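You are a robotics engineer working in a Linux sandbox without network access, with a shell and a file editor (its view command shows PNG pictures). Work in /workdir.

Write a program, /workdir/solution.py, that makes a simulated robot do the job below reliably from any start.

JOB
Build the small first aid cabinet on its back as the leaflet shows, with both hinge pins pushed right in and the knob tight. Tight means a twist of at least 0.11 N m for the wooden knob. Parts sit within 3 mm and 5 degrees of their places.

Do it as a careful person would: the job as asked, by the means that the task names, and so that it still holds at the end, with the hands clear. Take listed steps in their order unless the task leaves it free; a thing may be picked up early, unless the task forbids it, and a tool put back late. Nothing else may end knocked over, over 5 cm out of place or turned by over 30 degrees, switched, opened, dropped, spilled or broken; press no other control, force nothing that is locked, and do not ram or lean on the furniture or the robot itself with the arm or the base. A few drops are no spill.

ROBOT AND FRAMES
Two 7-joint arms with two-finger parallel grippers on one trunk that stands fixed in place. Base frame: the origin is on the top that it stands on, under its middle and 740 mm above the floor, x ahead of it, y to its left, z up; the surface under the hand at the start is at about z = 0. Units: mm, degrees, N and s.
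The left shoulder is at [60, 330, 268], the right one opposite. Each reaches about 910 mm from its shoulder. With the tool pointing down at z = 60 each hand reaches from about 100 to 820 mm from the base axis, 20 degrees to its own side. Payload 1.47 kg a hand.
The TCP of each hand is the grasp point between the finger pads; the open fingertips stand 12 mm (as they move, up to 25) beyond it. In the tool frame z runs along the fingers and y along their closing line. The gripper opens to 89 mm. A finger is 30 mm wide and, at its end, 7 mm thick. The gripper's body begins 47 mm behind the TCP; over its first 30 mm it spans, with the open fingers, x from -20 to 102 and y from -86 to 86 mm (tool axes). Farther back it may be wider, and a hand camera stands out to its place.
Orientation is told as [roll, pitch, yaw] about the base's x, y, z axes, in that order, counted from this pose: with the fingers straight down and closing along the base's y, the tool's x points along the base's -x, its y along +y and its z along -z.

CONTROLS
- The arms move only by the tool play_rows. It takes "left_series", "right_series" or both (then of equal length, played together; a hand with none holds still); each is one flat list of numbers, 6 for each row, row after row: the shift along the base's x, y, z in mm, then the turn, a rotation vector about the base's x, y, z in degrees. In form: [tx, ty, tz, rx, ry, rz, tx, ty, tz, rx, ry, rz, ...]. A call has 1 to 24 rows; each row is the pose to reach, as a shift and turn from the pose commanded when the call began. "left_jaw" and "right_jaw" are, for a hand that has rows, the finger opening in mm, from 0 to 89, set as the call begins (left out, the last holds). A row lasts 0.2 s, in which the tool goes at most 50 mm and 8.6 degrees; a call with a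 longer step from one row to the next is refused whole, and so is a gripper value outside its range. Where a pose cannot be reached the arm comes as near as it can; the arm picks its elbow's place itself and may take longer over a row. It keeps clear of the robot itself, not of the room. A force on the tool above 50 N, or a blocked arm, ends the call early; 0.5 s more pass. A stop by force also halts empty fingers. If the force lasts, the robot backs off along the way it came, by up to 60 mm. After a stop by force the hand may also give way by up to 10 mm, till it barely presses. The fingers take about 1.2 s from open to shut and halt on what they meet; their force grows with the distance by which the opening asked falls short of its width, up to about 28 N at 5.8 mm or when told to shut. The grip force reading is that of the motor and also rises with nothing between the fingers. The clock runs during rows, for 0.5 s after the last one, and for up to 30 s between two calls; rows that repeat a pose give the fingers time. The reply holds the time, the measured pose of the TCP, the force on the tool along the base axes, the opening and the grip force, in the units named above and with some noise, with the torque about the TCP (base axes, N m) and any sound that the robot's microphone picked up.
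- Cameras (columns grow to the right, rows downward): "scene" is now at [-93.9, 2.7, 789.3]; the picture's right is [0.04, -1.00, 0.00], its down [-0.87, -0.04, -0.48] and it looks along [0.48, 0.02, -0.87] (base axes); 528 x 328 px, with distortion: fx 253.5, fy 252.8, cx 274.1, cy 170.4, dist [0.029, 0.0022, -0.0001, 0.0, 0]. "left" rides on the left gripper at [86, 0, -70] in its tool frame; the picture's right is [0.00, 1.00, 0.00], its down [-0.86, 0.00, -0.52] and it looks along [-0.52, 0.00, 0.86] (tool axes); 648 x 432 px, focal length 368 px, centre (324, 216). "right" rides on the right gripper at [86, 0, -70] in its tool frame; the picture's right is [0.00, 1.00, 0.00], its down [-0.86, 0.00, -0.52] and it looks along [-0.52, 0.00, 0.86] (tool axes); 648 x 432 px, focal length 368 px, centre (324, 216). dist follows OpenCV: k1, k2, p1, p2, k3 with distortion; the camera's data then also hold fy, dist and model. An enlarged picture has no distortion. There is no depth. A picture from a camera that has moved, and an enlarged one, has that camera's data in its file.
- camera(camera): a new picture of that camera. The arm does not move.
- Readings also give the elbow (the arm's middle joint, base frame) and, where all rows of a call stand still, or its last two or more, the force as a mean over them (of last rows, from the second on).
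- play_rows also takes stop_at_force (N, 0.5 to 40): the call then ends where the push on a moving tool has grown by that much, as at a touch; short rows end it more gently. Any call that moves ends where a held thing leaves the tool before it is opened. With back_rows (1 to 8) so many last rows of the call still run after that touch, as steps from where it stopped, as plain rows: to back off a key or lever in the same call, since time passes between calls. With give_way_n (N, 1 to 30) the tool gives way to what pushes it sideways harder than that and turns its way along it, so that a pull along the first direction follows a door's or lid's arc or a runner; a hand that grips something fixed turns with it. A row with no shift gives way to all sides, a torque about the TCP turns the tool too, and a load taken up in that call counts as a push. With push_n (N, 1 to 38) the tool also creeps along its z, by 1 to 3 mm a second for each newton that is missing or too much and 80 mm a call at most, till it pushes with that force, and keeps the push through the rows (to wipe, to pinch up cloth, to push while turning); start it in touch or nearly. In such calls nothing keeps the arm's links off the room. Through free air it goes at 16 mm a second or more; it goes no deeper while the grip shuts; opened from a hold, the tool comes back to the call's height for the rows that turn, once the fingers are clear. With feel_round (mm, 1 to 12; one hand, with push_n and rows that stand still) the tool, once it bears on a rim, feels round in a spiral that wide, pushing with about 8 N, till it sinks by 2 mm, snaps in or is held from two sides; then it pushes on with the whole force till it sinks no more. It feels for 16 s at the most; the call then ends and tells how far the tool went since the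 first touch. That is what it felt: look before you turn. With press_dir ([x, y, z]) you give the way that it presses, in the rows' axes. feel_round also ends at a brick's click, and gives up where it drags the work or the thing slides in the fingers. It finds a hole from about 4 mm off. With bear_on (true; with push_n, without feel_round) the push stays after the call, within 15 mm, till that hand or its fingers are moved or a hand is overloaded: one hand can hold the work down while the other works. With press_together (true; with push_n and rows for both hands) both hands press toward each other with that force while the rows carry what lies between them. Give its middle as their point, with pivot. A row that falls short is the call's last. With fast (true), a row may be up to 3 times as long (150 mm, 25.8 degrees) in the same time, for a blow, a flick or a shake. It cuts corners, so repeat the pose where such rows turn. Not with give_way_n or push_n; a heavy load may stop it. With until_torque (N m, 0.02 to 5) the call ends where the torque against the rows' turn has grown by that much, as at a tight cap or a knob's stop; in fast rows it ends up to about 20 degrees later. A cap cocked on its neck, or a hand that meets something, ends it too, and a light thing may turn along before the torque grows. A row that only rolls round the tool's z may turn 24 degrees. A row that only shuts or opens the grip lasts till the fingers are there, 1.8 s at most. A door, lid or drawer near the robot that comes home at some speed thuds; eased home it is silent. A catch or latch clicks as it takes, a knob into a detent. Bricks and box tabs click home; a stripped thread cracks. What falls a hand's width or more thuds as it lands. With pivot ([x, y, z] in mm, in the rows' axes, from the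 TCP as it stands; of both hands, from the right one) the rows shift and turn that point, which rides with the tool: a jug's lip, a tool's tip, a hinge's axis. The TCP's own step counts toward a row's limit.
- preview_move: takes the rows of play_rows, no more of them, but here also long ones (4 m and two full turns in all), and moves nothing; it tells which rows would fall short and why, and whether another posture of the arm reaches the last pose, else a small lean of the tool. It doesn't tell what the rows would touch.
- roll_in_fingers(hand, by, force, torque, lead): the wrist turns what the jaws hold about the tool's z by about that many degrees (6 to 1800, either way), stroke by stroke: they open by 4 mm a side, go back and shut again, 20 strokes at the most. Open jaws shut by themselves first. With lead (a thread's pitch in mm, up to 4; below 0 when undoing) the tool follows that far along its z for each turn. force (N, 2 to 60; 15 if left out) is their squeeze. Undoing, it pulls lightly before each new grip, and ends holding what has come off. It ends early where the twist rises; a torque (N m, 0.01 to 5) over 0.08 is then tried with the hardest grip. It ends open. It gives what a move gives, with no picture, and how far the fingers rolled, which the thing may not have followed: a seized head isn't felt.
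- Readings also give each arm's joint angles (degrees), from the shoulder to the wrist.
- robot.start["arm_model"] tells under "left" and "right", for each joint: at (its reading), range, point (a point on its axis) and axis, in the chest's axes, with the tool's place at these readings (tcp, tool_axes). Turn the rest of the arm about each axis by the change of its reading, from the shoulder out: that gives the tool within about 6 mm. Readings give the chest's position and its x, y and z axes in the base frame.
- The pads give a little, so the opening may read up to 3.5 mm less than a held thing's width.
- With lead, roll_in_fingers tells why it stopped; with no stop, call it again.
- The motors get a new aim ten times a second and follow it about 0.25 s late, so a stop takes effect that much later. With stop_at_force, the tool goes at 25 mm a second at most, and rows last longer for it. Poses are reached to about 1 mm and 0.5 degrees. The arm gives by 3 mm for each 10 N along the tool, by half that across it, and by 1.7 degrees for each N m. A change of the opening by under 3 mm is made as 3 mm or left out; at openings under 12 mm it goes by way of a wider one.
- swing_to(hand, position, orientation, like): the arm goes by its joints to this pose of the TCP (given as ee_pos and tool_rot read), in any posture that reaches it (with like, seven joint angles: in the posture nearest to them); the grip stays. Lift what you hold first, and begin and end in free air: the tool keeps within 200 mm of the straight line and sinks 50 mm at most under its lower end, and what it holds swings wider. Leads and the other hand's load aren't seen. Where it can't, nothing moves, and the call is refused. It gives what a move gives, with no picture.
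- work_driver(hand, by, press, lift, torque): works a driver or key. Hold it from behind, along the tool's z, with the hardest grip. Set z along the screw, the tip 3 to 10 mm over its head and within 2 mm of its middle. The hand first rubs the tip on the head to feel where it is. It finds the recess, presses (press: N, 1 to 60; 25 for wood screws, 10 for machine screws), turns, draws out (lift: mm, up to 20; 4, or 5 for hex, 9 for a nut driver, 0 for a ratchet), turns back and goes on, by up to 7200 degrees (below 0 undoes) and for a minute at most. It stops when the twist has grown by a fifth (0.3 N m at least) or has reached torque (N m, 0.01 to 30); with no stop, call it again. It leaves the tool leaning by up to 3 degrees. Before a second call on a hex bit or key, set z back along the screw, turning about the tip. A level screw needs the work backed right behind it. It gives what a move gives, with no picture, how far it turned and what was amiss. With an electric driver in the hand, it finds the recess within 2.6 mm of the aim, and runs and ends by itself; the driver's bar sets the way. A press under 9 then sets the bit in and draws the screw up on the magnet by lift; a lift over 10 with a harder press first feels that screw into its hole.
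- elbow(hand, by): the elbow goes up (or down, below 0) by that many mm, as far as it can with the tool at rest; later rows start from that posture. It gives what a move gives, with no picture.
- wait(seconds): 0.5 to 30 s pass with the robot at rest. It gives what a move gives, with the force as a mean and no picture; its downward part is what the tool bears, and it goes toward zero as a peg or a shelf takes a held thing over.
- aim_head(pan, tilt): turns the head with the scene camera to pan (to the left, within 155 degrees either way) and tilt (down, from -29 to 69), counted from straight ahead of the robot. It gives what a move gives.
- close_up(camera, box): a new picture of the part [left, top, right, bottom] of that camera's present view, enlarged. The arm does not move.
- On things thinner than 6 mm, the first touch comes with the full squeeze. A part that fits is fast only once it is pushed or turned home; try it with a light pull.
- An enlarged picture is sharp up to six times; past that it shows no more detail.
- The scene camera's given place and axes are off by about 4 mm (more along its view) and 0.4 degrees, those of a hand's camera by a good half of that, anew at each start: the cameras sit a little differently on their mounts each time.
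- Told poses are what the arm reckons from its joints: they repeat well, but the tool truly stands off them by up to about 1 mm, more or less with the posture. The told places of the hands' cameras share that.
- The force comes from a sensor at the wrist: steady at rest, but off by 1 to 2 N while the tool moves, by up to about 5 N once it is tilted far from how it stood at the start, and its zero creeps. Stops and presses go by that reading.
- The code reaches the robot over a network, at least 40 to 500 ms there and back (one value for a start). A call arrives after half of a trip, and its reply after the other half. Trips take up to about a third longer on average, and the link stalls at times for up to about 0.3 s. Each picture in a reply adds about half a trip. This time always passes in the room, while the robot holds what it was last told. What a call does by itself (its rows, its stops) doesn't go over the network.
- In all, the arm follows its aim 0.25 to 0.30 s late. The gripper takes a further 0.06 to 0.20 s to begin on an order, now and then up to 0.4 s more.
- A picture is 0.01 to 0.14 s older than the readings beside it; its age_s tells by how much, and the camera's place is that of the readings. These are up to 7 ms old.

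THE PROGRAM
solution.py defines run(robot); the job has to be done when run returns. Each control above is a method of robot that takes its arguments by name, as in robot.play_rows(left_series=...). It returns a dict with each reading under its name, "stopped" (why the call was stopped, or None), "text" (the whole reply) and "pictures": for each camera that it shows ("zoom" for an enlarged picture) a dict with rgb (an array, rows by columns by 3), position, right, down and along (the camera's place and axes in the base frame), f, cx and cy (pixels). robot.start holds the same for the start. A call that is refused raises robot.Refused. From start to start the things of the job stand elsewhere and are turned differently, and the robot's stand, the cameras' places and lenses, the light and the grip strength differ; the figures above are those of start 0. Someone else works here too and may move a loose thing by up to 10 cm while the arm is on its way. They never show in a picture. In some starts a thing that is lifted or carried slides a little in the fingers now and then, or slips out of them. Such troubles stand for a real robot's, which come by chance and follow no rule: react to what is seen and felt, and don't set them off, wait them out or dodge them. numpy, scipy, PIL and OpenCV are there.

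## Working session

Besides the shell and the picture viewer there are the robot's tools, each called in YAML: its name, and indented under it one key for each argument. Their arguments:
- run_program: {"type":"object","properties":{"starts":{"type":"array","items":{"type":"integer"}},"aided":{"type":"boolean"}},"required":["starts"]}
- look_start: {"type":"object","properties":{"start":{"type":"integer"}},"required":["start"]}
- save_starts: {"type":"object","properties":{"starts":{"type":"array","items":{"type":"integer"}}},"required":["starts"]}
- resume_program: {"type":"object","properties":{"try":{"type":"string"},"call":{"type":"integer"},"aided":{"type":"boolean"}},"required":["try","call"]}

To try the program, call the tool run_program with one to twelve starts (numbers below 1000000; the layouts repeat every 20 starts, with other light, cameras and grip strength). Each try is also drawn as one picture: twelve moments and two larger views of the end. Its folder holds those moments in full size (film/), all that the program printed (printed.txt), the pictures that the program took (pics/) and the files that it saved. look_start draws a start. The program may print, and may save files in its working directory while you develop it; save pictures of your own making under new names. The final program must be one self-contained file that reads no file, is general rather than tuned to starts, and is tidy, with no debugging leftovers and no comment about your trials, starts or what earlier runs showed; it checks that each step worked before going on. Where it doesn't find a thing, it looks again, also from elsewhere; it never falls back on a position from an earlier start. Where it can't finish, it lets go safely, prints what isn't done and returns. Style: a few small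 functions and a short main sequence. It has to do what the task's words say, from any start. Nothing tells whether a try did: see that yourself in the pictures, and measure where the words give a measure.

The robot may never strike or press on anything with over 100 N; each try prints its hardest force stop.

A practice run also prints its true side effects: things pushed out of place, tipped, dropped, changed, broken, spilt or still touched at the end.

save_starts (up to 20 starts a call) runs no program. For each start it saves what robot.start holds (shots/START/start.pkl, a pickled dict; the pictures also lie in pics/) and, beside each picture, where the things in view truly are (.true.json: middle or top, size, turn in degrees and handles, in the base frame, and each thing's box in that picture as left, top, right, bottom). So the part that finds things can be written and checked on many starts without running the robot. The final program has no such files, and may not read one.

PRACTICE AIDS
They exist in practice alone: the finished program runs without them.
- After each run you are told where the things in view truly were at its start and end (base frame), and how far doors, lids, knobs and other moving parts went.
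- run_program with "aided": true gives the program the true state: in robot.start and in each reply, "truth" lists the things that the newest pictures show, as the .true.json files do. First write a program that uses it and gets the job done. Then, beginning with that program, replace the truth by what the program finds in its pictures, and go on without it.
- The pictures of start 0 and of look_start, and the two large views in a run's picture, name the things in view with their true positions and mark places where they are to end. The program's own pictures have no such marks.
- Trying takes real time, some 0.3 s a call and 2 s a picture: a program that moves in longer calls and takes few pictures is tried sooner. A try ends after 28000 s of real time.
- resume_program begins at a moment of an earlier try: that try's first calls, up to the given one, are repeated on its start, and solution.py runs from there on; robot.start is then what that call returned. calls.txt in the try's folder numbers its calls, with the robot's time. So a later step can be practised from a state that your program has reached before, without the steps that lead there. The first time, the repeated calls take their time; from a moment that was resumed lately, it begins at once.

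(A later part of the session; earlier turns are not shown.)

```bash
cd /workdir/dev; cat p4_job.py
```

```text
# ---------------------------------------------------------------- finding things

@dataclass
class Part:
    name: str
    shape: Shape
    area: tuple            # where the search begins, at the height of the waiting part's origin
    sure: float            # the likeness that counts as found
    width: float           # between the fingers
    grasp: tuple           # the grasp point's x and z from the origin, along the hand's axes
    depth: float           # how far it goes into its place
    gates: list            # the (x, y, z, yaw) from the back panel that its way leads through; it turns at the last
    alike: tuple = (0,)    # turns that leave it the same
    first: object = None   # where it was first seen
    last: object = None    # where it was last held or missed, as long as it is not built in


LOOSE, TOPPLED, ANYHOW = (4, 4, 0.3, 0.1, 0.05, 2), (1, 4, 4, 8, 1, 0.1), (8, 8, 15, 3, 10, 5)
FLOORS = 0, 12, 18, 78, 90
LOOKOUTS = [(0, 0, 90), (0, 0, 180), (0, -110, 90), (0, 110, 90), (0, 0, 260), (110, 0, 180), (-80, 0, 135),
            (80, -160, 135), (80, 160, 135), (0, -220, 180), (0, 220, 180)]


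def lookouts(hand, point, away, skip=0, tilt=10):
    """Yields pictures of the surroundings of a point, from one side after the other."""
    hand.grip(89)
    for x, y, yaw in np.roll(LOOKOUTS, -skip, axis=0):
        view = hand.viewpoint(np.add(point, (x, y, 0)), away, yaw, tilt)
        with suppress(Blocked):
            if hand.reaches(89, view):
                hand.travel(view)
                yield hand.look()


def in_view(shape, T, pic):
    return pic.shows(apply(T, shape.seen_from(np.array([0, 0, 400.0]))[:, :3])).mean() > 0.8


def sightings(shape, height, pic, sure):
    """The level poses at a given height at which a picture shows the whole shape, the surest first."""
    fits = sorted((max((fit(shape, guess @ pose(yaw=turn), [pic], LOOSE) for turn in (0, 180)), key=lambda f: f[1])
                   for guess in search(shape, height, pic)), key=lambda f: -f[1])
    return [level(T) for T, like in fits if like > max(sure, 0.8 * fits[0][1]) and in_view(shape, T, pic)]


def mistaken(part, T, pics):
    """Whether what passes for an end board is as low as a shelf in the stand."""
    return part.shape is END_BOARD and abs(fit(END_BOARD, T, pics, (4, 4, 10, 0.1, 0.05, 2))[0][2, 3] - 71) < 3.5


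def find(hand, cabinet, part, count, skip):
    """The pose of a waiting part, if one is seen; of several the outermost, but of shelves the foremost."""
    found = []
    for pic in lookouts(hand, part.area, min(280 + np.ptp(part.shape.blocks[..., 0]), 420), skip):
        found += [T for T in sightings(part.shape, part.area[2], pic, part.sure)
                  if not cabinet.covers(T[:3, 3] * (1, 1, 0)) and not mistaken(part, T, [pic])
                  and all(distance(T, other[:3, 3]) > 10 for other in found)]
        if len(found) >= count:
            break
    return (min if part.shape is SHELF else max)(found[:count], key=cabinet.clearance, default=None)


def glimpses(part, pic, screens):
    """The likeliest poses, aslant or not and at any height, at which one picture shows a part."""
    lies = [np.eye(4), pose(yaw=180)]
    if part.shape is KNOB:
        lies[1:] = [pose(z=12) @ UPENDED, *(pose(0, 0, -14, yaw, 80) @ pose(z=10) for yaw in range(0, 360, 30))]
    fits = [fit(part.shape, guess @ lie, [pic], ANYHOW, screens, 6) for floor in (0, 20, 45, 70, 90)
            for guess in search(part.shape, floor - part.shape.blocks[:, 0, 2].min(), pic, count=4) for lie in lies]
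    return [T for T, like in sorted(fits, key=lambda f: -f[1])[:20]
            if like > 0.7 * part.sure and in_view(part.shape, T, pic)]


def settled(T):
    """The nearest pose in which a part can rest: level, or like a toppled knob."""
    heading, tilt = np.degrees([np.arctan2(T[1, 2], T[0, 2]), np.arccos(np.clip(T[2, 2], -1, 1))])
    return level(T) if tilt < 35 else pose(*T[:3, 3], heading, min((69, 90, 180), key=lambda rest: abs(rest - tilt)))


def toppled(T):
    return T[2, 2] < 0.7


def pinpoint(shape, T, pics, screens):
    """The pose near T that suits several pictures, settled if that does nearly as well, and its runner-up likeness."""
    def second(U):
        return sorted(likeness(shape, U, pic, screens) for pic in pics)[-2]

    T, _ = fit(shape, T, pics, ANYHOW, screens, 10)
    rest = settled(T)
    spread = (4, 4, 4, 8, 0.05, 0.05) if toppled(rest) else (4, 4, 4, 0.05, 0.05, 2)
    rest = settled(fit(shape, rest, pics, spread, screens)[0])
    heights = np.subtract(FLOORS, shape.blocks[:, 0, 2].min())
    for height in heights:
        if abs(rest[2, 3] - height) < 2.5 and not toppled(rest):
            rest[2, 3] = height
    T, like = max((T, second(T) * (shape is not KNOB)), (rest, second(rest) + 0.08), key=lambda f: f[1])
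    return T if toppled(T) else pose(z=max(heights[0] - T[2, 3], 0)) @ T, like


def either_way_up(part, T, pics):
    """From above a knob has much the same outline upside down, but then the bore in its foot shows."""
    if part.shape is KNOB and not toppled(T) and max(fit(BORE, T, [pic], LOOSE, reach=3)[1] for pic in pics) > 0.8:
        return T @ UPENDED
    return T


def hunt(hand, cabinet, part, spot, skip):
    """The pose of a part that has strayed and may lie anyhow on anything near a spot, if two pictures agree on one."""
    screens, pics = cabinet.screens(), []
    for pic in lookouts(hand, (*spot[:2], 60), min(260 + np.ptp(part.shape.blocks[..., 0]), 420), skip, tilt=25):
        pics.append(pic)
        fits = [pinpoint(part.shape, T, pics, screens) for T in (glimpses(part, pic, screens) if pics[1:] else ())]
        sure = part.sure * np.interp(len(pics), (2, 4), (1.05, 0.85))
        fits = [(T, like) for T, like in fits if like > sure and distance(T, spot) < 300
                and not cabinet.includes(part.shape, T) and not mistaken(part, T, pics)]
        if fits:
            return either_way_up(part, max(fits, key=lambda f: f[1] - distance(f[0], spot) / 1000)[0], pics)
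    return None


class Cabinet:
    """What is built so far, and the pose of its back panel."""

    def __init__(self):
        self.parts, self.pose = [(PANEL, np.eye(4))], pose(350, 0, 12, -90)

    def covers(self, points):
        """Whether any of the points is in, under or within 4 mm of something that is built."""
        low, high = joined(self.parts).blocks.swapaxes(0, 1)
        p = apply(inv(self.pose), points).reshape(-1, 1, 3)
        return np.any(np.all(p < high + 4, -1) & np.all((p > low - 4)[..., :2], -1))

    def clearance(self, T):
        """How far a pose is from the back panel, seen from above."""
        return np.linalg.norm(np.maximum(abs(inv(self.pose) @ T)[:2, 3] - PANEL.blocks[0, 1, :2], 0))

    def screens(self):
        return [(self.pose, joined(self.parts).blocks)]

    def includes(self, shape, T):
        """Whether what passes for a shape at a pose is a piece of the cabinet."""
        low, high = joined(self.parts).blocks.swapaxes(0, 1)
        p = apply(inv(self.pose) @ T, shape.blocks[0].mean(0))
        return np.any(np.all((low - 2 < p) & (p < high + 2), -1))

    def locate(self, hand):
        top = max(place[2, 3] for _, place in self.parts)
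        shape = joined([(shape, pose(z=-top) @ place) for shape, place in self.parts])
        for pic in lookouts(hand, self.pose[:3, 3] + (0, 0, top), 420):
            poses = sightings(shape, self.pose[2, 3] + top, pic, 0.5)
            if poses:
                turn = 180 * (abs(wrap(yaw_of(poses[0]) - yaw_of(self.pose))) > 90)
                self.pose = poses[0] @ pose(z=-top, yaw=turn)
                return
        raise Trouble("the cabinet is not to be seen")

    def refit(self, hand, pic, spread=(3, 3, 0.2, 0.05, 0.05, 1)):
        """Brings the pose up to date from a close picture; tells whether that shows the cabinet."""
        load = [(hand.now() @ hand.held, hand.part.shape.blocks)] if hand.part else []
        T, _ = fit(joined(self.parts), self.pose, [pic], spread, load)
        shows = likeness(joined(self.parts), T, pic, load, np.max) > 0.25
        if shows:
            self.pose = pose(*T[:2, 3], self.pose[2, 3], yaw_of(T))
        return shows


def calibrate(hand, cabinet):
    """Learns how the camera sits on the hand from pictures of the bare back panel."""
    cabinet.locate(hand)
    pics = []
    for x, y, away, yaw, tilt in [(-60, 0, 340, 45, 5), (70, 30, 300, 45, 25), (0, 60, 280, 130, 15),
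                                  (-70, 0, 300, 180, 25), (70, -20, 330, 180, 10), (0, -50, 300, 240, 20)]:
        hand.move(hand.viewpoint(apply(cabinet.pose, (x * hand.side, y, 0)), away, yaw, tilt))
        pics.append(hand.look())
    error, T = fit_mount(PANEL, cabinet.pose, pics)
    if min(likeness(PANEL, T, pic) for pic in pics) < 0.6:
        raise Trouble("the pictures of the back panel disagree")
    hand.mount, cabinet.pose = hand.mount @ error, level(T)
    hand.grip(0)
    hand.move(hand.viewpoint(cabinet.pose[:3, 3], 200, 180))
    across, light = hand.light_across_fingers([-18])
    hand.mount = pose(y=-np.clip(across[~light[0]][[0, -1]].mean(), -3, 3)) @ hand.mount


# ---------------------------------------------------------------- taking and carrying things

LAST_LOOK, PITCHES = pose(-20, 0, 65), (0, 10, -10, 16, -16)


def hand_points():
    """Points on the outside of a hand that is ready to grip a rail."""
    heights = np.r_[-21:35:4, 35:43, 60]
    widths = np.interp(heights, [-25, -18, 12, 16, 35, 42, 60], [18, 25, 25, 30, 46, 63, 56])
    flanks = [(x * (15 if z < 12 else 18), s * y, z)
              for x in (-1, 0, 1) for s in (-1, 1) for y, z in zip(widths, heights)]
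    return flanks + list(itertools.product(range(-102, 0, 10), range(-40, 41, 10), [45]))


def grasp_at(part, turn, pitch=0, roll=0):
    """The hand's pose from the part's. It leans about the fingertips, which must keep off the table."""
    rise = np.sin(np.radians(np.abs([pitch, roll]))) @ (15, 11) * (part.shape in (RAIL, KNOB))
    return pose(part.grasp[0], 0, part.grasp[1] - 25 + rise, 0, pitch, roll) @ pose(z=25, yaw=turn)


def way(leaflet, cabinet, part, T, goal):
    """The corners of a low way: up from T, through the part's gates, round, and on to above the goal."""
    gates, corners = [leaflet.before(cabinet.pose @ pose(*gate)) for gate in part.gates], [T]
    if cabinet.covers(np.linspace(T[:3, 3], gates[0][:3, 3]) * (1, 1, 0)):
        del gates[:-1]
    for gate in gates:
        corners.append(gate @ pose(yaw=180 * (abs(wrap(yaw_of(gate) - yaw_of(corners[-1]))) > 90)))
    corners[0] = pose(*T[:2, 3], max(gates[0][2, 3], T[2, 3] + 10), yaw_of(T))
    goal = cabinet.pose @ goal
    return corners + [pose(*spot[:2, 3], gates[-1][2, 3], yaw_of(goal)) for spot in (gates[-1], goal)]


def straddle(hand, cabinet, part, T, grasp):
    """Lowers the open fingers round a part after a last look; gives the pose at which that showed it."""
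    hand.grip(part.width + 10)
    hand.travel(T @ grasp @ LAST_LOOK)
    T, like = fit(part.shape, T, [hand.look()], TOPPLED if toppled(T) else LOOSE, cabinet.screens())
    if like < 0.35:
        raise Trouble(f"the {part.name} is not where it was seen")
    hand.move(T @ grasp @ pose(z=55))
    hand.push(-55 * (T @ grasp)[:3, 2], 6)
    if hand.gap(T @ grasp) > 2.5:
        raise Blocked(f"the fingers met something beside the {part.name}")
    return T


def take(hand, cabinet, part, T, grasp):
    T = straddle(hand, cabinet, part, T, grasp)
    if abs(hand.grip(0, T @ grasp) - part.width) > 2:
        hand.grip(part.width + 10)
        part.last = T
        raise Trouble(f"the fingers missed the {part.name}")
    held = inv(hand.now()) @ T
    hand.held = pose(held[0, 3], 0, held[2, 3], 180 * (held[1, 1] < 0), np.degrees(np.arctan2(-held[2, 0], held[2, 2])))
    hand.part = part


def slide_of_board(hand):
    """How far a board has slid down in the fingers: the lower it hangs, the narrower it looks between them."""
    heights = np.arange(-14, 12, 2)
    across, light = hand.light_across_fingers(heights)
    between = np.maximum.accumulate(~light, 1) & np.maximum.accumulate(~light[:, ::-1], 1)[:, ::-1]
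    spans = np.ptp(across) * np.mean(light & between, 1) / (70 - heights)
    return min(hand.part.width / max(np.percentile(spans, 75), 0.01) - 70 + hand.held[2, 3], 40)


def carry(hand, corners):
    """Takes the load slowly through the corners, and higher if it is seen to have slid or meets something."""
    lift = 0
    for corner in corners:
        hand.raise_elbow()
        for _ in range(14):
            goal = pose(z=lift) @ corner @ inv(hand.held)
            if hand.gap(goal) < 2:
                break
            path = hand.line(hand.now(), goal, 6, 6)[:22]
            met = hand.play(path + path[-1:], stop_at_force=15 if corner is corners[0] else 4)
            slid = slide_of_board(hand) - lift if hand.held[2, 3] > 5 else 0
            if met or slid > 5:
                hand.push((0, 0, max(slid, 4)), 15)
                lift += max(slid, 4)
        else:
            raise Trouble(f"the {hand.part.name} does not get through")


def feasible(hand, cabinet, part, path):
    """Whether a hand has room to grip a part at the first pose of a path, and gets along it."""
    opening = part.width + 10
    return (not cabinet.covers(apply(path[0], hand_points())) and hand.room([path[0] @ LAST_LOOK], opening) > ROOM
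            and hand.reaches(opening, *path))


def manners(hands, cabinet, part, T, place, aside):
    """Yields the (hand, part's pose, grasp, turned place) by which a part can be brought:
    a deep grip, the nearer hand, upright and with the least twist first."""
    hands = sorted(hands, key=lambda hand: distance(T, hand.shoulder))
    rolls = (0, 8, -8) if part.shape is RAIL else (0,)
    rises = (0, 20) if part.grasp[1] < -5 else (0,)
    lies = [pose(*T[:3, 3], yaw) for yaw in (90, 50, 15)] if part.shape is KNOB else [T]
    for rise, roll, (hand, other), pitch, lie in itertools.product(rises, rolls, (hands, hands[::-1]), PITCHES, lies):
        other.park()
        ways = [(pose(z=rise) @ grasp_at(part, turn, pitch, roll), P, way(hand.leaflet, cabinet, part, lie, P @ aside))
                for turn in (0, 180) for P in (place @ pose(yaw=same) for same in part.alike)]
        for grasp, P, corners in sorted(ways, key=lambda w: max(abs(hand.twist(U @ w[0])) for U in w[2])):
            if feasible(hand, cabinet, part, [U @ grasp for U in [lie, *corners]]):
                yield hand, lie, grasp, P


def fetch(hands, cabinet, part, T, place, aside=np.eye(4)):
    """Brings a part to above and aside of its place. Gives the hand, and the place turned as the part is held."""
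    for hand, lie, grasp, P in itertools.islice(manners(hands, cabinet, part, T, place, aside), 8):
        with suppress(Blocked):
            take(hand, cabinet, part, lie, grasp)
        if hand.part:
            hand.way = way(hand.leaflet, cabinet, part, hand.now() @ hand.held, P @ aside)
< truncated lines 303-368 >
...lace):
    """Lets the load straight down into its place, and presses it home."""
    part = hand.part
    for _ in range(2):
        view = inv(cabinet.pose) @ hand.now()
        line_up(hand, cabinet)
        target = cabinet.pose @ place
        touch_down(hand, target @ pose(0, 4, part.depth))
        if probe(hand, target @ pose(z=part.depth)):
            hand.push((0, 0, -hand.offset(target)[2] - 4), 8)
            if -1.7 < hand.offset(target)[2] < 2:
                return
        hand.push((0, 0, part.depth + 10 - hand.offset(target)[2]), 15)
        hand.move(cabinet.pose @ view, stride=8)
    raise Trouble(f"the {part.name} does not go in")


def check(hand, cabinet, part, place):
    """Looks from one side, if need be also from the other, whether the part sits in its place."""
    hand.grip(60)
    over, screens = pose(z=20) @ hand.now(), cabinet.screens()
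    for side in np.array([60, -60]) * np.sign(apply(inv(over), cabinet.pose[:3, 3])[1]):
        hand.move(over @ pose(y=side))
        pic = hand.look()
        cabinet.parts.append((part.shape, place))
        cabinet.refit(hand, pic)
        T, _ = fit(part.shape, cabinet.pose @ place, [pic], (1.5, 1.5, 1, 0.05, 0.3, 0.5), screens, reach=2)
        if likeness(part.shape, T, pic, screens, np.max) > 0.5:
            return
        cabinet.parts.pop()
    raise Trouble(f"the {part.name} is not in its place")


def fit_board(hands, cabinet, part, place, T):
    beside = pose(y=30 * (len(cabinet.parts) < 3))  # a side would hide its own mortises
    hand, place = fetch(hands, cabinet, part, T, place, beside)
    insert(hand, cabinet, place)
    hand.let_go()
    return hand, place


def fit_door(hands, cabinet, part, place, T):
    """With the door ajar and aslant, one knuckle feels for the side's; then the other comes down and the door shuts."""
    def hinged(x, lift, ajar=14, slant=0):
        knuckle = pose(121.5, -97, 72)
        return cabinet.pose @ knuckle @ pose(x, roll=ajar) @ pose(z=lift, pitch=slant) @ inv(knuckle) @ place

    hand, _ = fetch(hands, cabinet, part, T, place, pose(y=18))
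    touch_down(hand, cabinet.pose @ place @ pose(y=18), force=5)
    hand.push((0, 0, 15), 15)
    hand.shift_load(hinged(-3.5, 20, slant=3), stride=8)
    if hand.push(-15 * hinged(0, 0)[:3, 2], 3, stride=2.2) or not hand.push(9 * cabinet.pose[:3, 0], 2, stride=1.2):
        raise Trouble("the door's knuckle does not find the side's")
    x = apply(inv(cabinet.pose) @ hand.now() @ hand.held, (121.5, -97, -6))[0] - 121.5
    rows = [*(hinged(x + 0.4, 5, slant=slant) for slant in (2.5, 2, 1.5, 1, 0.5, 0, 0)),
            *(hinged(x - 0.5, lift) for lift in (4, 3, 2, 1)),
            *(hinged(x - 0.5, 1, ajar) for ajar in range(12, -1, -2))]
    hand.play([U @ inv(hand.held) for U in rows], stop_at_force=8)
    hand.push((0, 0, -4), 4, stride=1.2)
    if hand.offset(cabinet.pose @ place)[2] > 2:
        raise Trouble("the door does not lie flat")
    hand.let_go()
    return hand, place


def feed(hand, cabinet, place):
    """Pushes the held pin in short strokes as long as it gets on, watching the cabinet; gives what is left to go."""
    before, out = np.inf, hand.offset(cabinet.pose @ place)[0]
    while 7 < out < before - 1.5:
        hand.push(-5 * (cabinet.pose @ place)[:3, 0], 3.5, stride=1.8)
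        cabinet.refit(hand, hand.look(), (5, 0.02, 0.2, 0.02, 0.02, 0.01))
        before, out = out, hand.offset(cabinet.pose @ place)[0]
    return out


def start_pin(hand, cabinet, place):
    """Feeds the held pin into both knuckles, and lets it go there."""
    view = inv(cabinet.pose) @ hand.now() @ hand.held
    for y, z in (0, 0.5), (0, 2.5), (0, -1.5), (1.5, 0.5), (-1.5, 0.5), (0, 4.5):
        line_up(hand, cabinet)
        axis = (cabinet.pose @ place)[:3, 0]
        hand.shift_load(pose(*58 * axis) @ cabinet.pose @ view, stride=8)
        hand.peck(cabinet.pose @ place @ pose(45, y, z) @ inv(hand.held), -2 * axis, 5)
        out = feed(hand, cabinet, place)
        if out < 16:
            return hand.let_go()
        hand.push(axis * (48 - out), 15)
        hand.push((0, 0, view[2, 3] - place[2, 3]), 15)
        hand.shift_load(cabinet.pose @ view, stride=8)
    raise Trouble("the pin does not go in")


def gap_in_brass(pic, T):
    """The length of the first break in the brass along a hinge, going outward from its knuckle."""
    y, x = np.mgrid[-5:5:0.5, -8:45:0.1]
    colours = pic.colours(pic.project(apply(T, np.dstack([x, y, 0 * x]))))
    brass = np.percentile(colours @ BRASS / (colours.mean(-1) + 40), 75, axis=0)
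    end, again, *_ = *x[0, np.flatnonzero(np.diff(brass > brass[:40].mean() - 0.18))], 45, 45
    return 0 if end > 7.5 else again - end


def pin_gap(hand, cabinet, place):
    """How far a pin's head stands off its knuckle, seen from straight above; None if no pin is in."""
    hand.grip(60)
    hand.travel(hand.viewpoint((cabinet.pose @ place)[:3, 3], 190, 90, tilt=0))
    pic, screens = hand.look(), cabinet.screens()
    cabinet.refit(hand, pic)
    gap = gap_in_brass(pic, cabinet.pose @ place)
    T, _ = fit(PIN, cabinet.pose @ place @ pose(gap), [pic], (1.5, 1.5, 1, 0.05, 0.3, 0.5), screens, reach=3)
    return gap if likeness(PIN, T, pic, screens, np.max) > 0.65 else None


def seat_pin(hand, cabinet, place):
    """Pushes a pin with the shut fingertips till no gap is left; a little farther, since the cabinet may give."""
    touch = min((pose(30, 0, 20, turn) for turn in (0, 180)), key=lambda U: abs(hand.twist(cabinet.pose @ place @ U)))
    for slack in (0.5, 1, 1.5, 2):
        gap = pin_gap(hand, cabinet, place)
        if gap is None:
            break
        if gap < slack:
            return
        T = cabinet.pose @ place
        hand.grip(0)
        hand.travel(T @ pose(gap + 5, 0, 40) @ touch)
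        if not hand.push((0, 0, -40), 5):
            hand.push(-(gap + 8) * T[:3, 0], 5, stride=1.8)
            hand.push(5 * T[:3, 0], 15)
    raise Trouble("the pin does not go right in")


def fit_pin(hands, cabinet, part, place, T):
    """Starts a pin, unless it is in the knuckles already, and pushes it home."""
    hand = hands[0]
    if np.hypot(*apply(inv(cabinet.pose @ place), T[:3, 3])[1:]) > 5:
        hand, _ = fetch(hands, cabinet, part, T, place, pose(-10))
        start_pin(hand, cabinet, place)
        cabinet.locate(hand)
    seat_pin(hand, cabinet, place)
    return hand, place


def stand_up(hand, cabinet, part, T):
    """Takes a fallen knob by its cap to where it first stood. Leaning far over, the hand sets it on its foot there;
    or, if it had to take it at too wide an angle for that, on its side."""
    holds, spins = [(62, 9, 0), (100, 9, 90), (158, 14, 96)], sorted(range(-180, 180, 10), key=abs)
    for (angle, depth, tilt), swing, spin in itertools.product(holds, (0, 50, -50), spins):
        lie, grasp = T @ pose(yaw=spin), pose(z=-depth, pitch=-angle) @ pose(z=19, yaw=180)
        rest = pose(*part.first[:2, 3], 21, hand.outward(part.first) + swing, tilt) @ pose(z=9)
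        hand.way = [pose(z=140 - U[2, 3]) @ U for U in (lie, rest)] + [pose(z=12) @ rest]
        if (apply(lie @ grasp, hand_points())[:, 2].min() > 3
                and feasible(hand, cabinet, part, [U @ grasp for U in [lie, *hand.way, rest]])):
            take(hand, cabinet, part, lie, grasp)
            carry(hand, hand.way)
            hand.push((0, 0, -24), 2, stride=1.8)
            return hand.let_go()


def fit_knob(hands, cabinet, part, place, T):
    """Sets the knob on the door's stud, unless it is there already, and turns it till it is tight."""
    hand, part.first = hands[0], T if part.first is None else part.first
    if toppled(T):
        stand_up(hand, cabinet, part, T)
        raise Trouble("the knob has fallen over")
    if distance(T, (cabinet.pose @ place)[:3, 3]) > 5:
        hand, place = fetch(hands, cabinet, part, T, place)
        insert(hand, cabinet, pose(z=6) @ place)
        T = hand.now() @ hand.held
        if hand.held[2, 2] < 0.995:  # a leaning hand cannot turn it
            hand.let_go()
    if not hand.part:
        take(hand, cabinet, part, pose(*T[:3, 3]), grasp_at(part, 180))
    hand.part, start = None, hand.now()
    for _ in range(5):
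        hand.reading = hand.robot.roll_in_fingers(hand=hand.name, by=1800, force=15, torque=0.16, lead=1.0)
        if hand.reading["stopped"]:
            break
        hand.move(pose(z=(hand.now() - start)[2, 3]) @ start)
    if "twist" not in str(hand.reading["stopped"]) or hand.offset(cabinet.pose @ place)[2] > 4:
        raise Trouble("the knob does not come tight")
    hand.let_go()
    return hand, place


def measure_door(hand, cabinet):
    """The door's pose; the cabinet's is taken from a corner of the back panel in the same picture."""
    for pic in lookouts(hand, apply(cabinet.pose, (220, -110, 0)), 365, tilt=-8):
        panel, panel_like = fit(PANEL_CORNER, cabinet.pose, [pic], LOOSE, reach=5)
        door, door_like = fit(DOOR, panel @ DOOR_PLACE, [pic], LOOSE, reach=5)
        if min(panel_like, door_like) > 0.35:
            cabinet.pose = pose(*panel[:2, 3], cabinet.pose[2, 3], yaw_of(panel))
            return pose(*door[:2, 3], (cabinet.pose @ DOOR_PLACE)[2, 3], yaw_of(door))
    raise Trouble("the door is not to be seen")


def straighten_door(hand, cabinet, slack):
    """The door has play, before and after it is pinned; if it is off its place, this slides it back by the cross."""
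    door = measure_door(hand, cabinet)
    place, halfway = cabinet.pose @ DOOR_PLACE, pose(y=35)
    if distance(door @ halfway, (place @ halfway)[:3, 3]) > slack:
        straddle(hand, cabinet, DOOR_PART, door, grasp_at(DOOR_PART, -90))
        hand.grip(0)
        hand.play([place @ inv(door) @ hand.now()] * 3, stop_at_force=8)
        hand.let_go()
        raise Trouble("the door sits askew")


# ---------------------------------------------------------------- the job

STAND, DOOR_PLACE = (330, 290), pose(z=78)
PLAIN_PART = Part("plain side", PLAIN_SIDE, (*STAND, 79), 0.88, 12, (0, -20), 11, [(0, -83, 104, 90)])
HINGE_PART = Part("hinge side", HINGE_SIDE, (*STAND, 79), 0.88, 12, (0, -20), 11,
                  [(-190, -83, 104, 90), (0, -83, 104, 90)])
END_PART = Part("end board", END_BOARD, (*STAND, 79), 0.8, 12, (0, -18), 66, [(-165, 0, 144, 90)], (0, 180))
SHELF_PART = Part("shelf", SHELF, (*STAND, 71), 0.8, 12, (0, -16), 66,
                  [(-175, 0, 86, 90), (-175, 0, 136, 90), (-126, 0, 136, 90)])
DIVIDER_PART = Part("divider", DIVIDER, (320, -470, 55), 0.68, 9, (0, -10), 58,
                    [(175, 72, 88, 90), (175, 72, 128, 90), (0, 72, 128, 90)], (0, 180))
RAIL_PART = Part("rail", RAIL, (190, -20, 12), 0.8, 12, (0, 14.5), 12, [(0, -125, 92, 0), (0, 0, 92, 0)], (0, 180))
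DOOR_PART = Part("door", DOOR, (360, -280, 30), 0.75, 66, (0, 19), 12, [(0, 18, 104, 90)])
PIN_PART = Part("hinge pin", PIN, (240, -450, 13), 0.68, 12, (18, 20), 39,
                [(240, 0, 30, 0), (240, 0, 106, 0), (110, -70, 106, 0)])
KNOB_PART = Part("knob", KNOB, (480, -420, 30), 0.78, 30, (0, -1), 6, [(270, 70, 42, 0), (270, 70, 136, 0)], (0, 180))

# In the leaflet's order: the hand that looks for the part, how it goes in, the part, and its place.
STEPS = [("left", fit_board, PLAIN_PART, pose(0, SIDE_Y, 66, 180)),
         ("left", fit_board, HINGE_PART, pose(0, -SIDE_Y, 66)),
         *(("left", fit_board, END_PART, pose(x, 0, 66, 90)) for x in END_X[::-1]),
         *(("left", fit_board, SHELF_PART, pose(x, 0, 58, 90 * np.sign(x))) for x in SHELF_X),
         ("right", fit_board, DIVIDER_PART, pose(0, 0, 50)),
         *(("right", fit_board, RAIL_PART, pose(x, 0, 66, 90)) for x in RAIL_X),
         ("right", fit_door, DOOR_PART, DOOR_PLACE),
         ("right", fit_pin, PIN_PART, pose(140, -97, 72)),
         ("right", fit_pin, PIN_PART, pose(-140, -97, 72, 180)),
         ("right", fit_knob, KNOB_PART, pose(0, 70.5, 108, 90))]


def persist(hands, action, attempts=10):
    """Tries an action again, with empty hands, as long as it meets trouble."""
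    for attempt in range(attempts):
        try:
            for hand in hands:
                put_back(hand)
                hand.park()
            return action(attempt)
        except (Trouble, hands[0].robot.Refused) as trouble:
            last = trouble
    raise Trouble(last)


def look_for(hand, cabinet, part, place, count, attempt):
    """Looks for a part where it was last held, where it waits, and round the cabinet; now and then in another order."""
    if part.shape is PIN and attempt and pin_gap(hand, cabinet, place) is not None:
        return cabinet.pose @ place
    searches = [(find, count), (hunt, part.area), (hunt, cabinet.pose[:3, 3])]
    if part.shape is KNOB and attempt:  # it may have fallen over by now, which a single picture does not tell
        del searches[0]
    if part.last is not None:
        searches.insert(0, (hunt, part.last[:3, 3]))
    if attempt % 3 == 2:
        searches.append(searches.pop(0))
    for look, clue in searches:
        T = look(hand, cabinet, part, clue, attempt // 2)
        if T is not None:
            return T
    raise Trouble(f"no {part.name} is to be seen")


def add(hands, cabinet, step, count, attempt):
    _, put_in, part, place = step
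    if attempt:
        with suppress(Trouble):  # a door that has slipped may hide it
            cabinet.locate(hands[0])
    hand, place = put_in(hands, cabinet, part, place, look_for(hands[0], cabinet, part, place, count, attempt))
    check(hand, cabinet, part, place)
    part.last = None


def true_up(hand, cabinet, attempt):
    """Sees to it that the door sits straight and that the pins so far fitted are still right in."""
    straighten_door(hand, cabinet, 1.6 + 0.15 * attempt)
    for shape, place in cabinet.parts:
        if shape is PIN:
            seat_pin(hand, cabinet, place)


def run(robot):
    leaflet, cabinet, to_do = Leaflet(), Cabinet(), list(STEPS)
    left, right = Hand(robot, "left", leaflet), Hand(robot, "right", leaflet)
    pairs = {"left": (left, right), "right": (right, left)}
    try:
        persist((right, left), lambda attempt: leaflet.locate(robot, pan=(0, 12, -12)[attempt % 3]))
        for hands in ((right, left), (left, right)):
            persist(hands, lambda attempt: calibrate(hands[0], cabinet))
        while to_do:
            hands, count = pairs[to_do[0][0]], sum(step[2] is to_do[0][2] for step in to_do)
            persist(hands, lambda attempt: add(hands, cabinet, to_do[0], count, attempt))
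            if to_do.pop(0)[1] in (fit_door, fit_knob):
                persist(hands, lambda attempt: true_up(right, cabinet, attempt))
    except Trouble as trouble:
        print(f"Stopped: {trouble}. Not done: {', '.join(step[2].name for step in to_do) or 'the last check'}.")
    try:
        persist((right, left), lambda attempt: right.park())
    except Trouble as trouble:
        print(f"The hands are not put aside: {trouble}.")
```

```bash
cd /workdir/dev; sed -n 296,372p p4_job.py; cat p3_hands.py
```

```text
def fetch(hands, cabinet, part, T, place, aside=np.eye(4)):
    """Brings a part to above and aside of its place. Gives the hand, and the place turned as the part is held."""
    for hand, lie, grasp, P in itertools.islice(manners(hands, cabinet, part, T, place, aside), 8):
        with suppress(Blocked):
            take(hand, cabinet, part, lie, grasp)
        if hand.part:
            hand.way = way(hand.leaflet, cabinet, part, hand.now() @ hand.held, P @ aside)
            carry(hand, hand.way)
            return hand, P
    if part.shape is RAIL:
        rake(hands, cabinet, part, T)
    raise Trouble(f"no hand can bring the {part.name} from where it lies")


def rake(hands, cabinet, part, T):
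    """Slides a rail away from the cabinet or the robot, with a hand that leans too far sideways to carry it."""
    for angle, stroke, (hand, other) in itertools.product((13, 17, 21, 25, 28), (35, 15), (hands, hands[::-1])):
        other.park()
        for side, turn in itertools.product((1, -1), (0, 180)):
            grasp, shift = grasp_at(part, turn, roll=side * angle), -side * stroke * level(T)[:3, 1]
            end = pose(*shift) @ T @ grasp
            if feasible(hand, cabinet, part, [T @ grasp, end, pose(z=160) @ end]):
                with suppress(Blocked):
                    take(hand, cabinet, part, T, grasp)
                    hand.push(shift, 8)
                    return hand.let_go()


def put_back(hand):
    """Sets what the hand holds down, if it can where it came from."""
    with suppress(Trouble):
        if hand.part:
            load, back = hand.now() @ hand.held, hand.way[::-1]
            back = back[np.argmin([distance(load, U[:3, 3]) for U in back]):]
            carry(hand, [pose(z=max((back[0] - load)[2, 3], 0)) @ load, *back])
    if hand.part:
        hand.push((0, 0, 20 - hand.now()[2, 3]), 5)
        hand.let_go()


# ---------------------------------------------------------------- putting things in

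def line_up(hand, cabinet):
    """Brings the cabinet's pose up to date with a look past the load, from a little behind."""
    hand.grip(0)
    hand.move(hand.now() @ pose(-22, 0, 8), stride=8)
    if not cabinet.refit(hand, hand.look()):
        raise Trouble("the cabinet is not where it was seen")


def touch_down(hand, rest, force=2):
    """Lowers the load till it rests at a pose; that tells how low it hangs, even if it has slid in the fingers."""
    hand.shift_load(pose(z=max(hand.offset(rest)[2], 12)) @ rest, stride=8)
    if not hand.push((0, 0, -hand.offset(rest)[2] - 6), force, stride=1.8):
        raise Trouble(f"the {hand.part.name} meets nothing")
    hand.held = pose(z=-hand.offset(rest)[2]) @ hand.held


def probe(hand, mouth, tries=35):
    """Pecks at the likeliest spots round a pose till the load sinks; each miss makes its surroundings less likely."""
    spots = np.mgrid[-3.4:3.5:0.2, -2:2.1:0.2, -0.8:0.81:0.2].reshape(3, -1).T
    odds = np.exp(-0.5 * np.sum((spots / (1.0, 0.6, 0.25)) ** 2, axis=1))
    for _ in range(tries):
        x, y, yaw = spots[odds.argmax()]
        hand.peck(mouth @ pose(x, y, 2.5, yaw) @ inv(hand.held), (0, 0, -7.5), 2)
        now = hand.offset(mouth)
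        if now[2] < -3.5:
            return True
        odds *= 1 - 0.85 * np.exp(-0.5 * np.sum(((spots - now[[0, 1, 5]]) / (0.5, 0.4, 0.3)) ** 2, axis=1))
    return False


def insert(hand, cabinet, place):
    """Lets the load straight down into its place, and presses it home."""
    part = hand.part
    for _ in range(2):
        view = inv(cabinet.pose) @ hand.now()


# ---------------------------------------------------------------- hands

TRAVEL_HEIGHT, ROOM = 190, 14
EASY_POSTURE = [-34, -32, 0, 135, 0, 78, -124]


def finger_reach(opening):
    """How far the fingertips stand beyond the grasp point."""
    return np.interp(opening, [12, 30, 45, 60, 70, 89], [25.2, 25, 23.8, 21, 18.5, 12])


def hull(opening):
    """Points round a hand: its fingers, its camera, its body and the wrist."""
    fingers = [(x, s * y, z) for x in (-18, 18) for s in (-1, 1)
               for y, z in ((opening / 2 + 8, -25), (opening / 3 + 56, 42), (opening / 3 + 56, 75))]
    rings = [apply(pose(yaw=yaw), (np.interp(z, [45, 160, 200], [40, 50, 65]), 0, z))
             for yaw in range(0, 360, 30) for z in range(45, 300, 30)]
    return fingers + rings + list(itertools.product((-104, -70), (-22, 22), (45, 95)))


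class Hand:
    """One arm. Its pose has z up along the fingers, y along their closing line, and the camera towards -x."""

    def __init__(self, robot, name, leaflet):
        self.robot, self.name, self.leaflet = robot, name, leaflet
        self.side = 1 if name == "left" else -1
        self.shoulder = np.array([60, 330 * self.side])
        self.reading = robot.start
        self.mount = inv(self.now()) @ camera_pose(robot.start["pictures"][name])
        self.part = self.held = self.way = None  # what it holds, how, and by which way

    def read(self, key):
        return np.array(self.reading[f"{self.name}_{key}"])

    def now(self):
        return pose(*self.read("ee_pos"), *self.read("tool_rot")[::-1])

    def gap(self, goal):
        """The largest of the mm and degrees by which the hand is off a pose."""
        return np.abs(as_step(inv(goal) @ self.now())).max()

    def outward(self, T):
        """The direction from the shoulder to a pose."""
        return np.degrees(np.arctan2(*(T[:2, 3] - self.shoulder)[::-1]))

    def twist(self, T):
        """How far the wrist is from mid-range at a pose; near a half turn, on the side where it is now."""
        bias = 0.1 * self.side * self.read("joint angles")[6]
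        return bias + wrap(yaw_of(T) - self.outward(T) - 180 - bias)

    def between(self, start, goal, share):
        """A pose on the straight way to a goal, with the wrist turning within its range."""
        first, last = (self.outward(T) + 180 + self.twist(T) for T in (start, goal))
        lean = pose(yaw=-first) @ start
        tilt = as_step(pose(yaw=-last) @ goal @ inv(lean))[3:]
        T = pose(yaw=first + share * (last - first)) @ nudge(np.r_[0, 0, 0, share * tilt]) @ lean
        T[:3, 3] = start[:3, 3] + share * (goal - start)[:3, 3]
        return T

    def line(self, start, goal, stride, turn=7.0):
        half = as_step(inv(start) @ self.between(start, goal, 0.5))
        count = int(2 * max(np.linalg.norm(half[:3]) / stride, np.linalg.norm(half[3:]) / turn)) + 1
        return [self.between(start, goal, (i + 1) / count) for i in range(count)]

    def route(self, goal):
        """The corners of a way up, over everything on the table, and down to a goal."""
        return [pose(z=max(TRAVEL_HEIGHT - T[2, 3], 0)) @ T for T in (self.now(), goal)] + [goal]

    def series(self, poses):
        now, rows = self.now(), [np.zeros(6)]
        for T in poses:
            turn = as_step(T @ inv(now))[3:]
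            turn = min(turn, turn - 360 * unit(turn), key=lambda v: np.linalg.norm(v - rows[-1][3:]))
            rows.append(np.r_[(T - now)[:3, 3], turn])
        return {f"{self.name}_series": np.round(rows[1:], 2).ravel().tolist()}

    def room(self, poses, opening):
        """How far the hand keeps from the leaflet and the wall at the poses."""
        points = hull(opening)
        return min(self.leaflet.clearance(apply(T, points)) for T in poses)

    def reaches(self, opening, goal, *further):
        """Whether the hand can travel to a goal and on through further poses."""
        corners = [self.now(), *self.route(goal), *further]
        fine, coarse = ([T for a, b in zip(corners, corners[1:]) for T in self.line(a, b, *steps)]
                        for steps in ((15, 7), (200, 60)))
        try:
            return (self.room(fine, opening) > ROOM
                    and "short" not in self.robot.preview_move(**self.series(coarse))["text"])
        except self.robot.Refused:
            return False

    def play(self, poses, **options):
        """Goes through the poses, a row each; tells whether that was stopped."""
        self.reading = self.robot.play_rows(**self.series(poses), **options)
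        if self.part:
            self.part.last = self.now() @ self.held
            if self.read("grip_width") < self.part.width - 4:
                part, self.part = self.part, None
                self.grip(part.width + 10)  # or the fingers might catch it again and drag it along
                raise Trouble(f"the {part.name} slipped out of the fingers")
        return bool(self.reading["stopped"])

    def move(self, goal, stride=40.0, settle=2):
        """A straight move through free air."""
        path = self.line(self.now(), goal, stride) + [goal] * settle
        for i in range(0, len(path), 22):
            poses = path[i:i + 22]
            if self.play(poses) or self.gap(poses[-1]) > 8:
                raise Blocked(f"the {self.name} hand does not get through")

    def push(self, shift, force, stride=5.0):
        """A slow shift that ends where it meets that force; tells whether it did."""
        goal = pose(*shift) @ self.now()
        stride = max(stride, np.linalg.norm(shift) / 21)
        return self.play(self.line(self.now(), goal, stride) + [goal], stop_at_force=force)

    def peck(self, start, shift, force, stride=1.5):
        """A push from a pose close by. The arm makes no tiny steps, hence the detour."""
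        detour = pose(z=4) @ start @ pose(yaw=1.5)
        path = self.line(start, pose(*shift) @ start, stride)
        return self.play([*self.line(self.now(), detour, 40), start, start, *path, path[-1]], stop_at_force=force)

    def shift_load(self, goal, stride=40.0):
        self.move(goal @ inv(self.held), stride)

    def offset(self, target):
        """Where the load is, along and about the axes of its target."""
        return as_step(inv(target) @ self.now() @ self.held)

    def raise_elbow(self):
        """Turning the hand swings the elbow aside bit by bit, till a joint runs out of room; this undoes that."""
        if abs(self.read("joint angles")[2]) > 20:
            self.reading = self.robot.elbow(hand=self.name, by=300)

    def travel(self, goal):
        for T in self.route(goal):
            if T is goal or self.gap(T) > 2:
                self.raise_elbow()
                self.move(T, settle=2 * (T is goal))

    def park(self):
        """Goes aside, and there into a posture that leaves all joints room."""
        aside = pose(310, 500 * self.side, 300, 90 * self.side)
        with suppress(Blocked):
            if self.gap(aside) > 5:
                self.travel(aside)
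        if self.now()[2, 3] < TRAVEL_HEIGHT - 10:
            self.push(20 * unit(self.now()[:3, 3]), 10)  # away from the trunk
            raise Trouble(f"the {self.name} hand does not get up")
        if self.gap(aside) > 5 or np.abs(self.read("joint angles") - EASY_POSTURE).max() > 20:
            self.reading = self.robot.swing_to(hand=self.name, position=aside[:3, 3].tolist(),
                                               orientation=[0, 0, 90 * self.side], like=EASY_POSTURE)

    def grip(self, opening, at=None):
        self.play([self.now() if at is None else at], **{f"{self.name}_jaw": float(opening)})
        return float(self.read("grip_width"))

    def let_go(self):
        self.part = None
        self.grip(min(self.read("grip_width") + 8, 89))
        self.move(pose(z=60) @ self.now(), stride=20)

    def look(self):
        half = self.read("grip_width") / 2
        fingers = [block(34, 18, 47, -finger_reach(2 * half) - 2, 0, s * (half + 8)) for s in (-1, 1)]
        links = [block(36, 28, 47, 8, 0, s * (half + 13)) for s in (-1, 1)]
        data = self.robot.camera(camera=self.name)["pictures"][self.name]
        return Picture(data, self.now() @ self.mount, [(self.now(), np.array(fingers + links))])

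    def light_across_fingers(self, heights):
        """Places along the closing line, and at which of them a new picture shows other than the black fingers."""
        across, pic = np.arange(-14, 14, 0.05), self.look()
        red = pic.colours(pic.project(apply(self.now(), [[(-15, y, z) for y in across] for z in heights])))[..., 0]
        return across, red > 1.5 * np.percentile(red, 10) + 11

    def viewpoint(self, target, away, yaw, tilt=10.0):
        """The pose from which the camera looks at a point, tilt degrees forward of straight down."""
        T = pose(yaw=yaw * self.side, pitch=31 - tilt)
        T[:3, 3] = target - apply(T @ self.mount, (0, 0, away))
        return T
```

```bash
cd /workdir/dev; cat res.py; python3 res.py 68 173 105; cat state.py | cut -c1-400 | head -40; cat mk.sh
```

```text
# res.py RUN START PICN  -> state.py with restored(robot)
import pickle,sys,numpy as np
run,start,n=map(int,sys.argv[1:4])
D=pickle.load(open(f'/workdir/runs/{run:03d}_start{start}/dump.pkl','rb'))
P=D['pics']; m={}
for p in P[:max(n+1,20)]: m[p['hand']]=(np.linalg.inv(p['tool'])@p['camera']).tolist()
F=[f for f in D['fits'] if f['n']<=n and f['who']=='refit'][-1]
T=F['T'].copy(); yaw=np.degrees(np.arctan2(T[1,0],T[0,0]))
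built=[f for f in D['fits'] if f['n']<=n][-1]['built']
parts=[(s,p.tolist()) for s,p in D['parts'][:built]]
held=P[n]['held']
open('state.py','w').write(f'''
def restored(robot):
    hs=[]; LF=Leaflet()
    for name in ('left','right'):
        h=Hand.__new__(Hand); h.robot,h.name,h.side=robot,name,1 if name=='left' else -1
        h.shoulder=np.array([60,330*h.side]); h.reading=robot.start; h.mount=np.array({m}[name]); h.part=h.held=h.way=None; h.leaflet=LF; hs.append(h)
    c=Cabinet(); c.pose=pose({T[0,3]},{T[1,3]},{F['guess'][2,3]},{yaw}); c.parts=[(globals()[s],np.array(p)) for s,p in {parts}]
    hs[{int(P[n]['hand']=='right')}].held=np.array({None if held is None else held.tolist()})
    return hs[0],hs[1],c
''')
print(built,[s for s,_ in parts],P[n]['t'],P[n]['part'])
11 ['PANEL', 'PLAIN_SIDE', 'HINGE_SIDE', 'END_BOARD', 'END_BOARD', 'SHELF', 'SHELF', 'DIVIDER', 'RAIL', 'RAIL', 'RAIL'] 1004.2 None

def restored(robot):
    hs=[]; LF=Leaflet()
    for name in ('left','right'):
        h=Hand.__new__(Hand); h.robot,h.name,h.side=robot,name,1 if name=='left' else -1
        h.shoulder=np.array([60,330*h.side]); h.reading=robot.start; h.mount=np.array({'right': [[0.0022045157607210285, 0.8546175649771038, 0.5192532693617499, -88.17380871476757], [0.9999929902149799, -0.0034555353999131283, 0.001441803038711154, 0.06922736132924001], [0.0030264882559200537, 0.5192464510304383, -0.85461919207395, 73.76543943166905], [0.0, 0.0, 0.0, 1.0]], 'left': [[-0.0019639142
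    c=Cabinet(); c.pose=pose(405.274388199988,-67.79768069692057,10.947873640495622,-97.52876993480308); c.parts=[(globals()[s],np.array(p)) for s,p in [('PANEL', [[1.0, 0.0, 0.0, 0.0], [0.0, 1.0, 0.0, 0.0], [0.0, 0.0, 1.0, 0.0], [0.0, 0.0, 0.0, 1.0]]), ('PLAIN_SIDE', [[-1.0, -1.2246467991473532e-16, 0.0, 0.0], [1.2246467991473532e-16, -1.0, 0.0, 83.0], [0.0, 0.0, 1.0, 66.0], [0.0, 0.0, 0.0, 1.0]]
    hs[1].held=np.array(None)
    return hs[0],hs[1],c
#!/bin/bash
# mk.sh [extra files]: builds solution.py
cd /workdir/dev; cat p[0-9]_*.py "$@" > ../solution.py; python3 -m py_compile ../solution.py && rm -rf ../__pycache__
```

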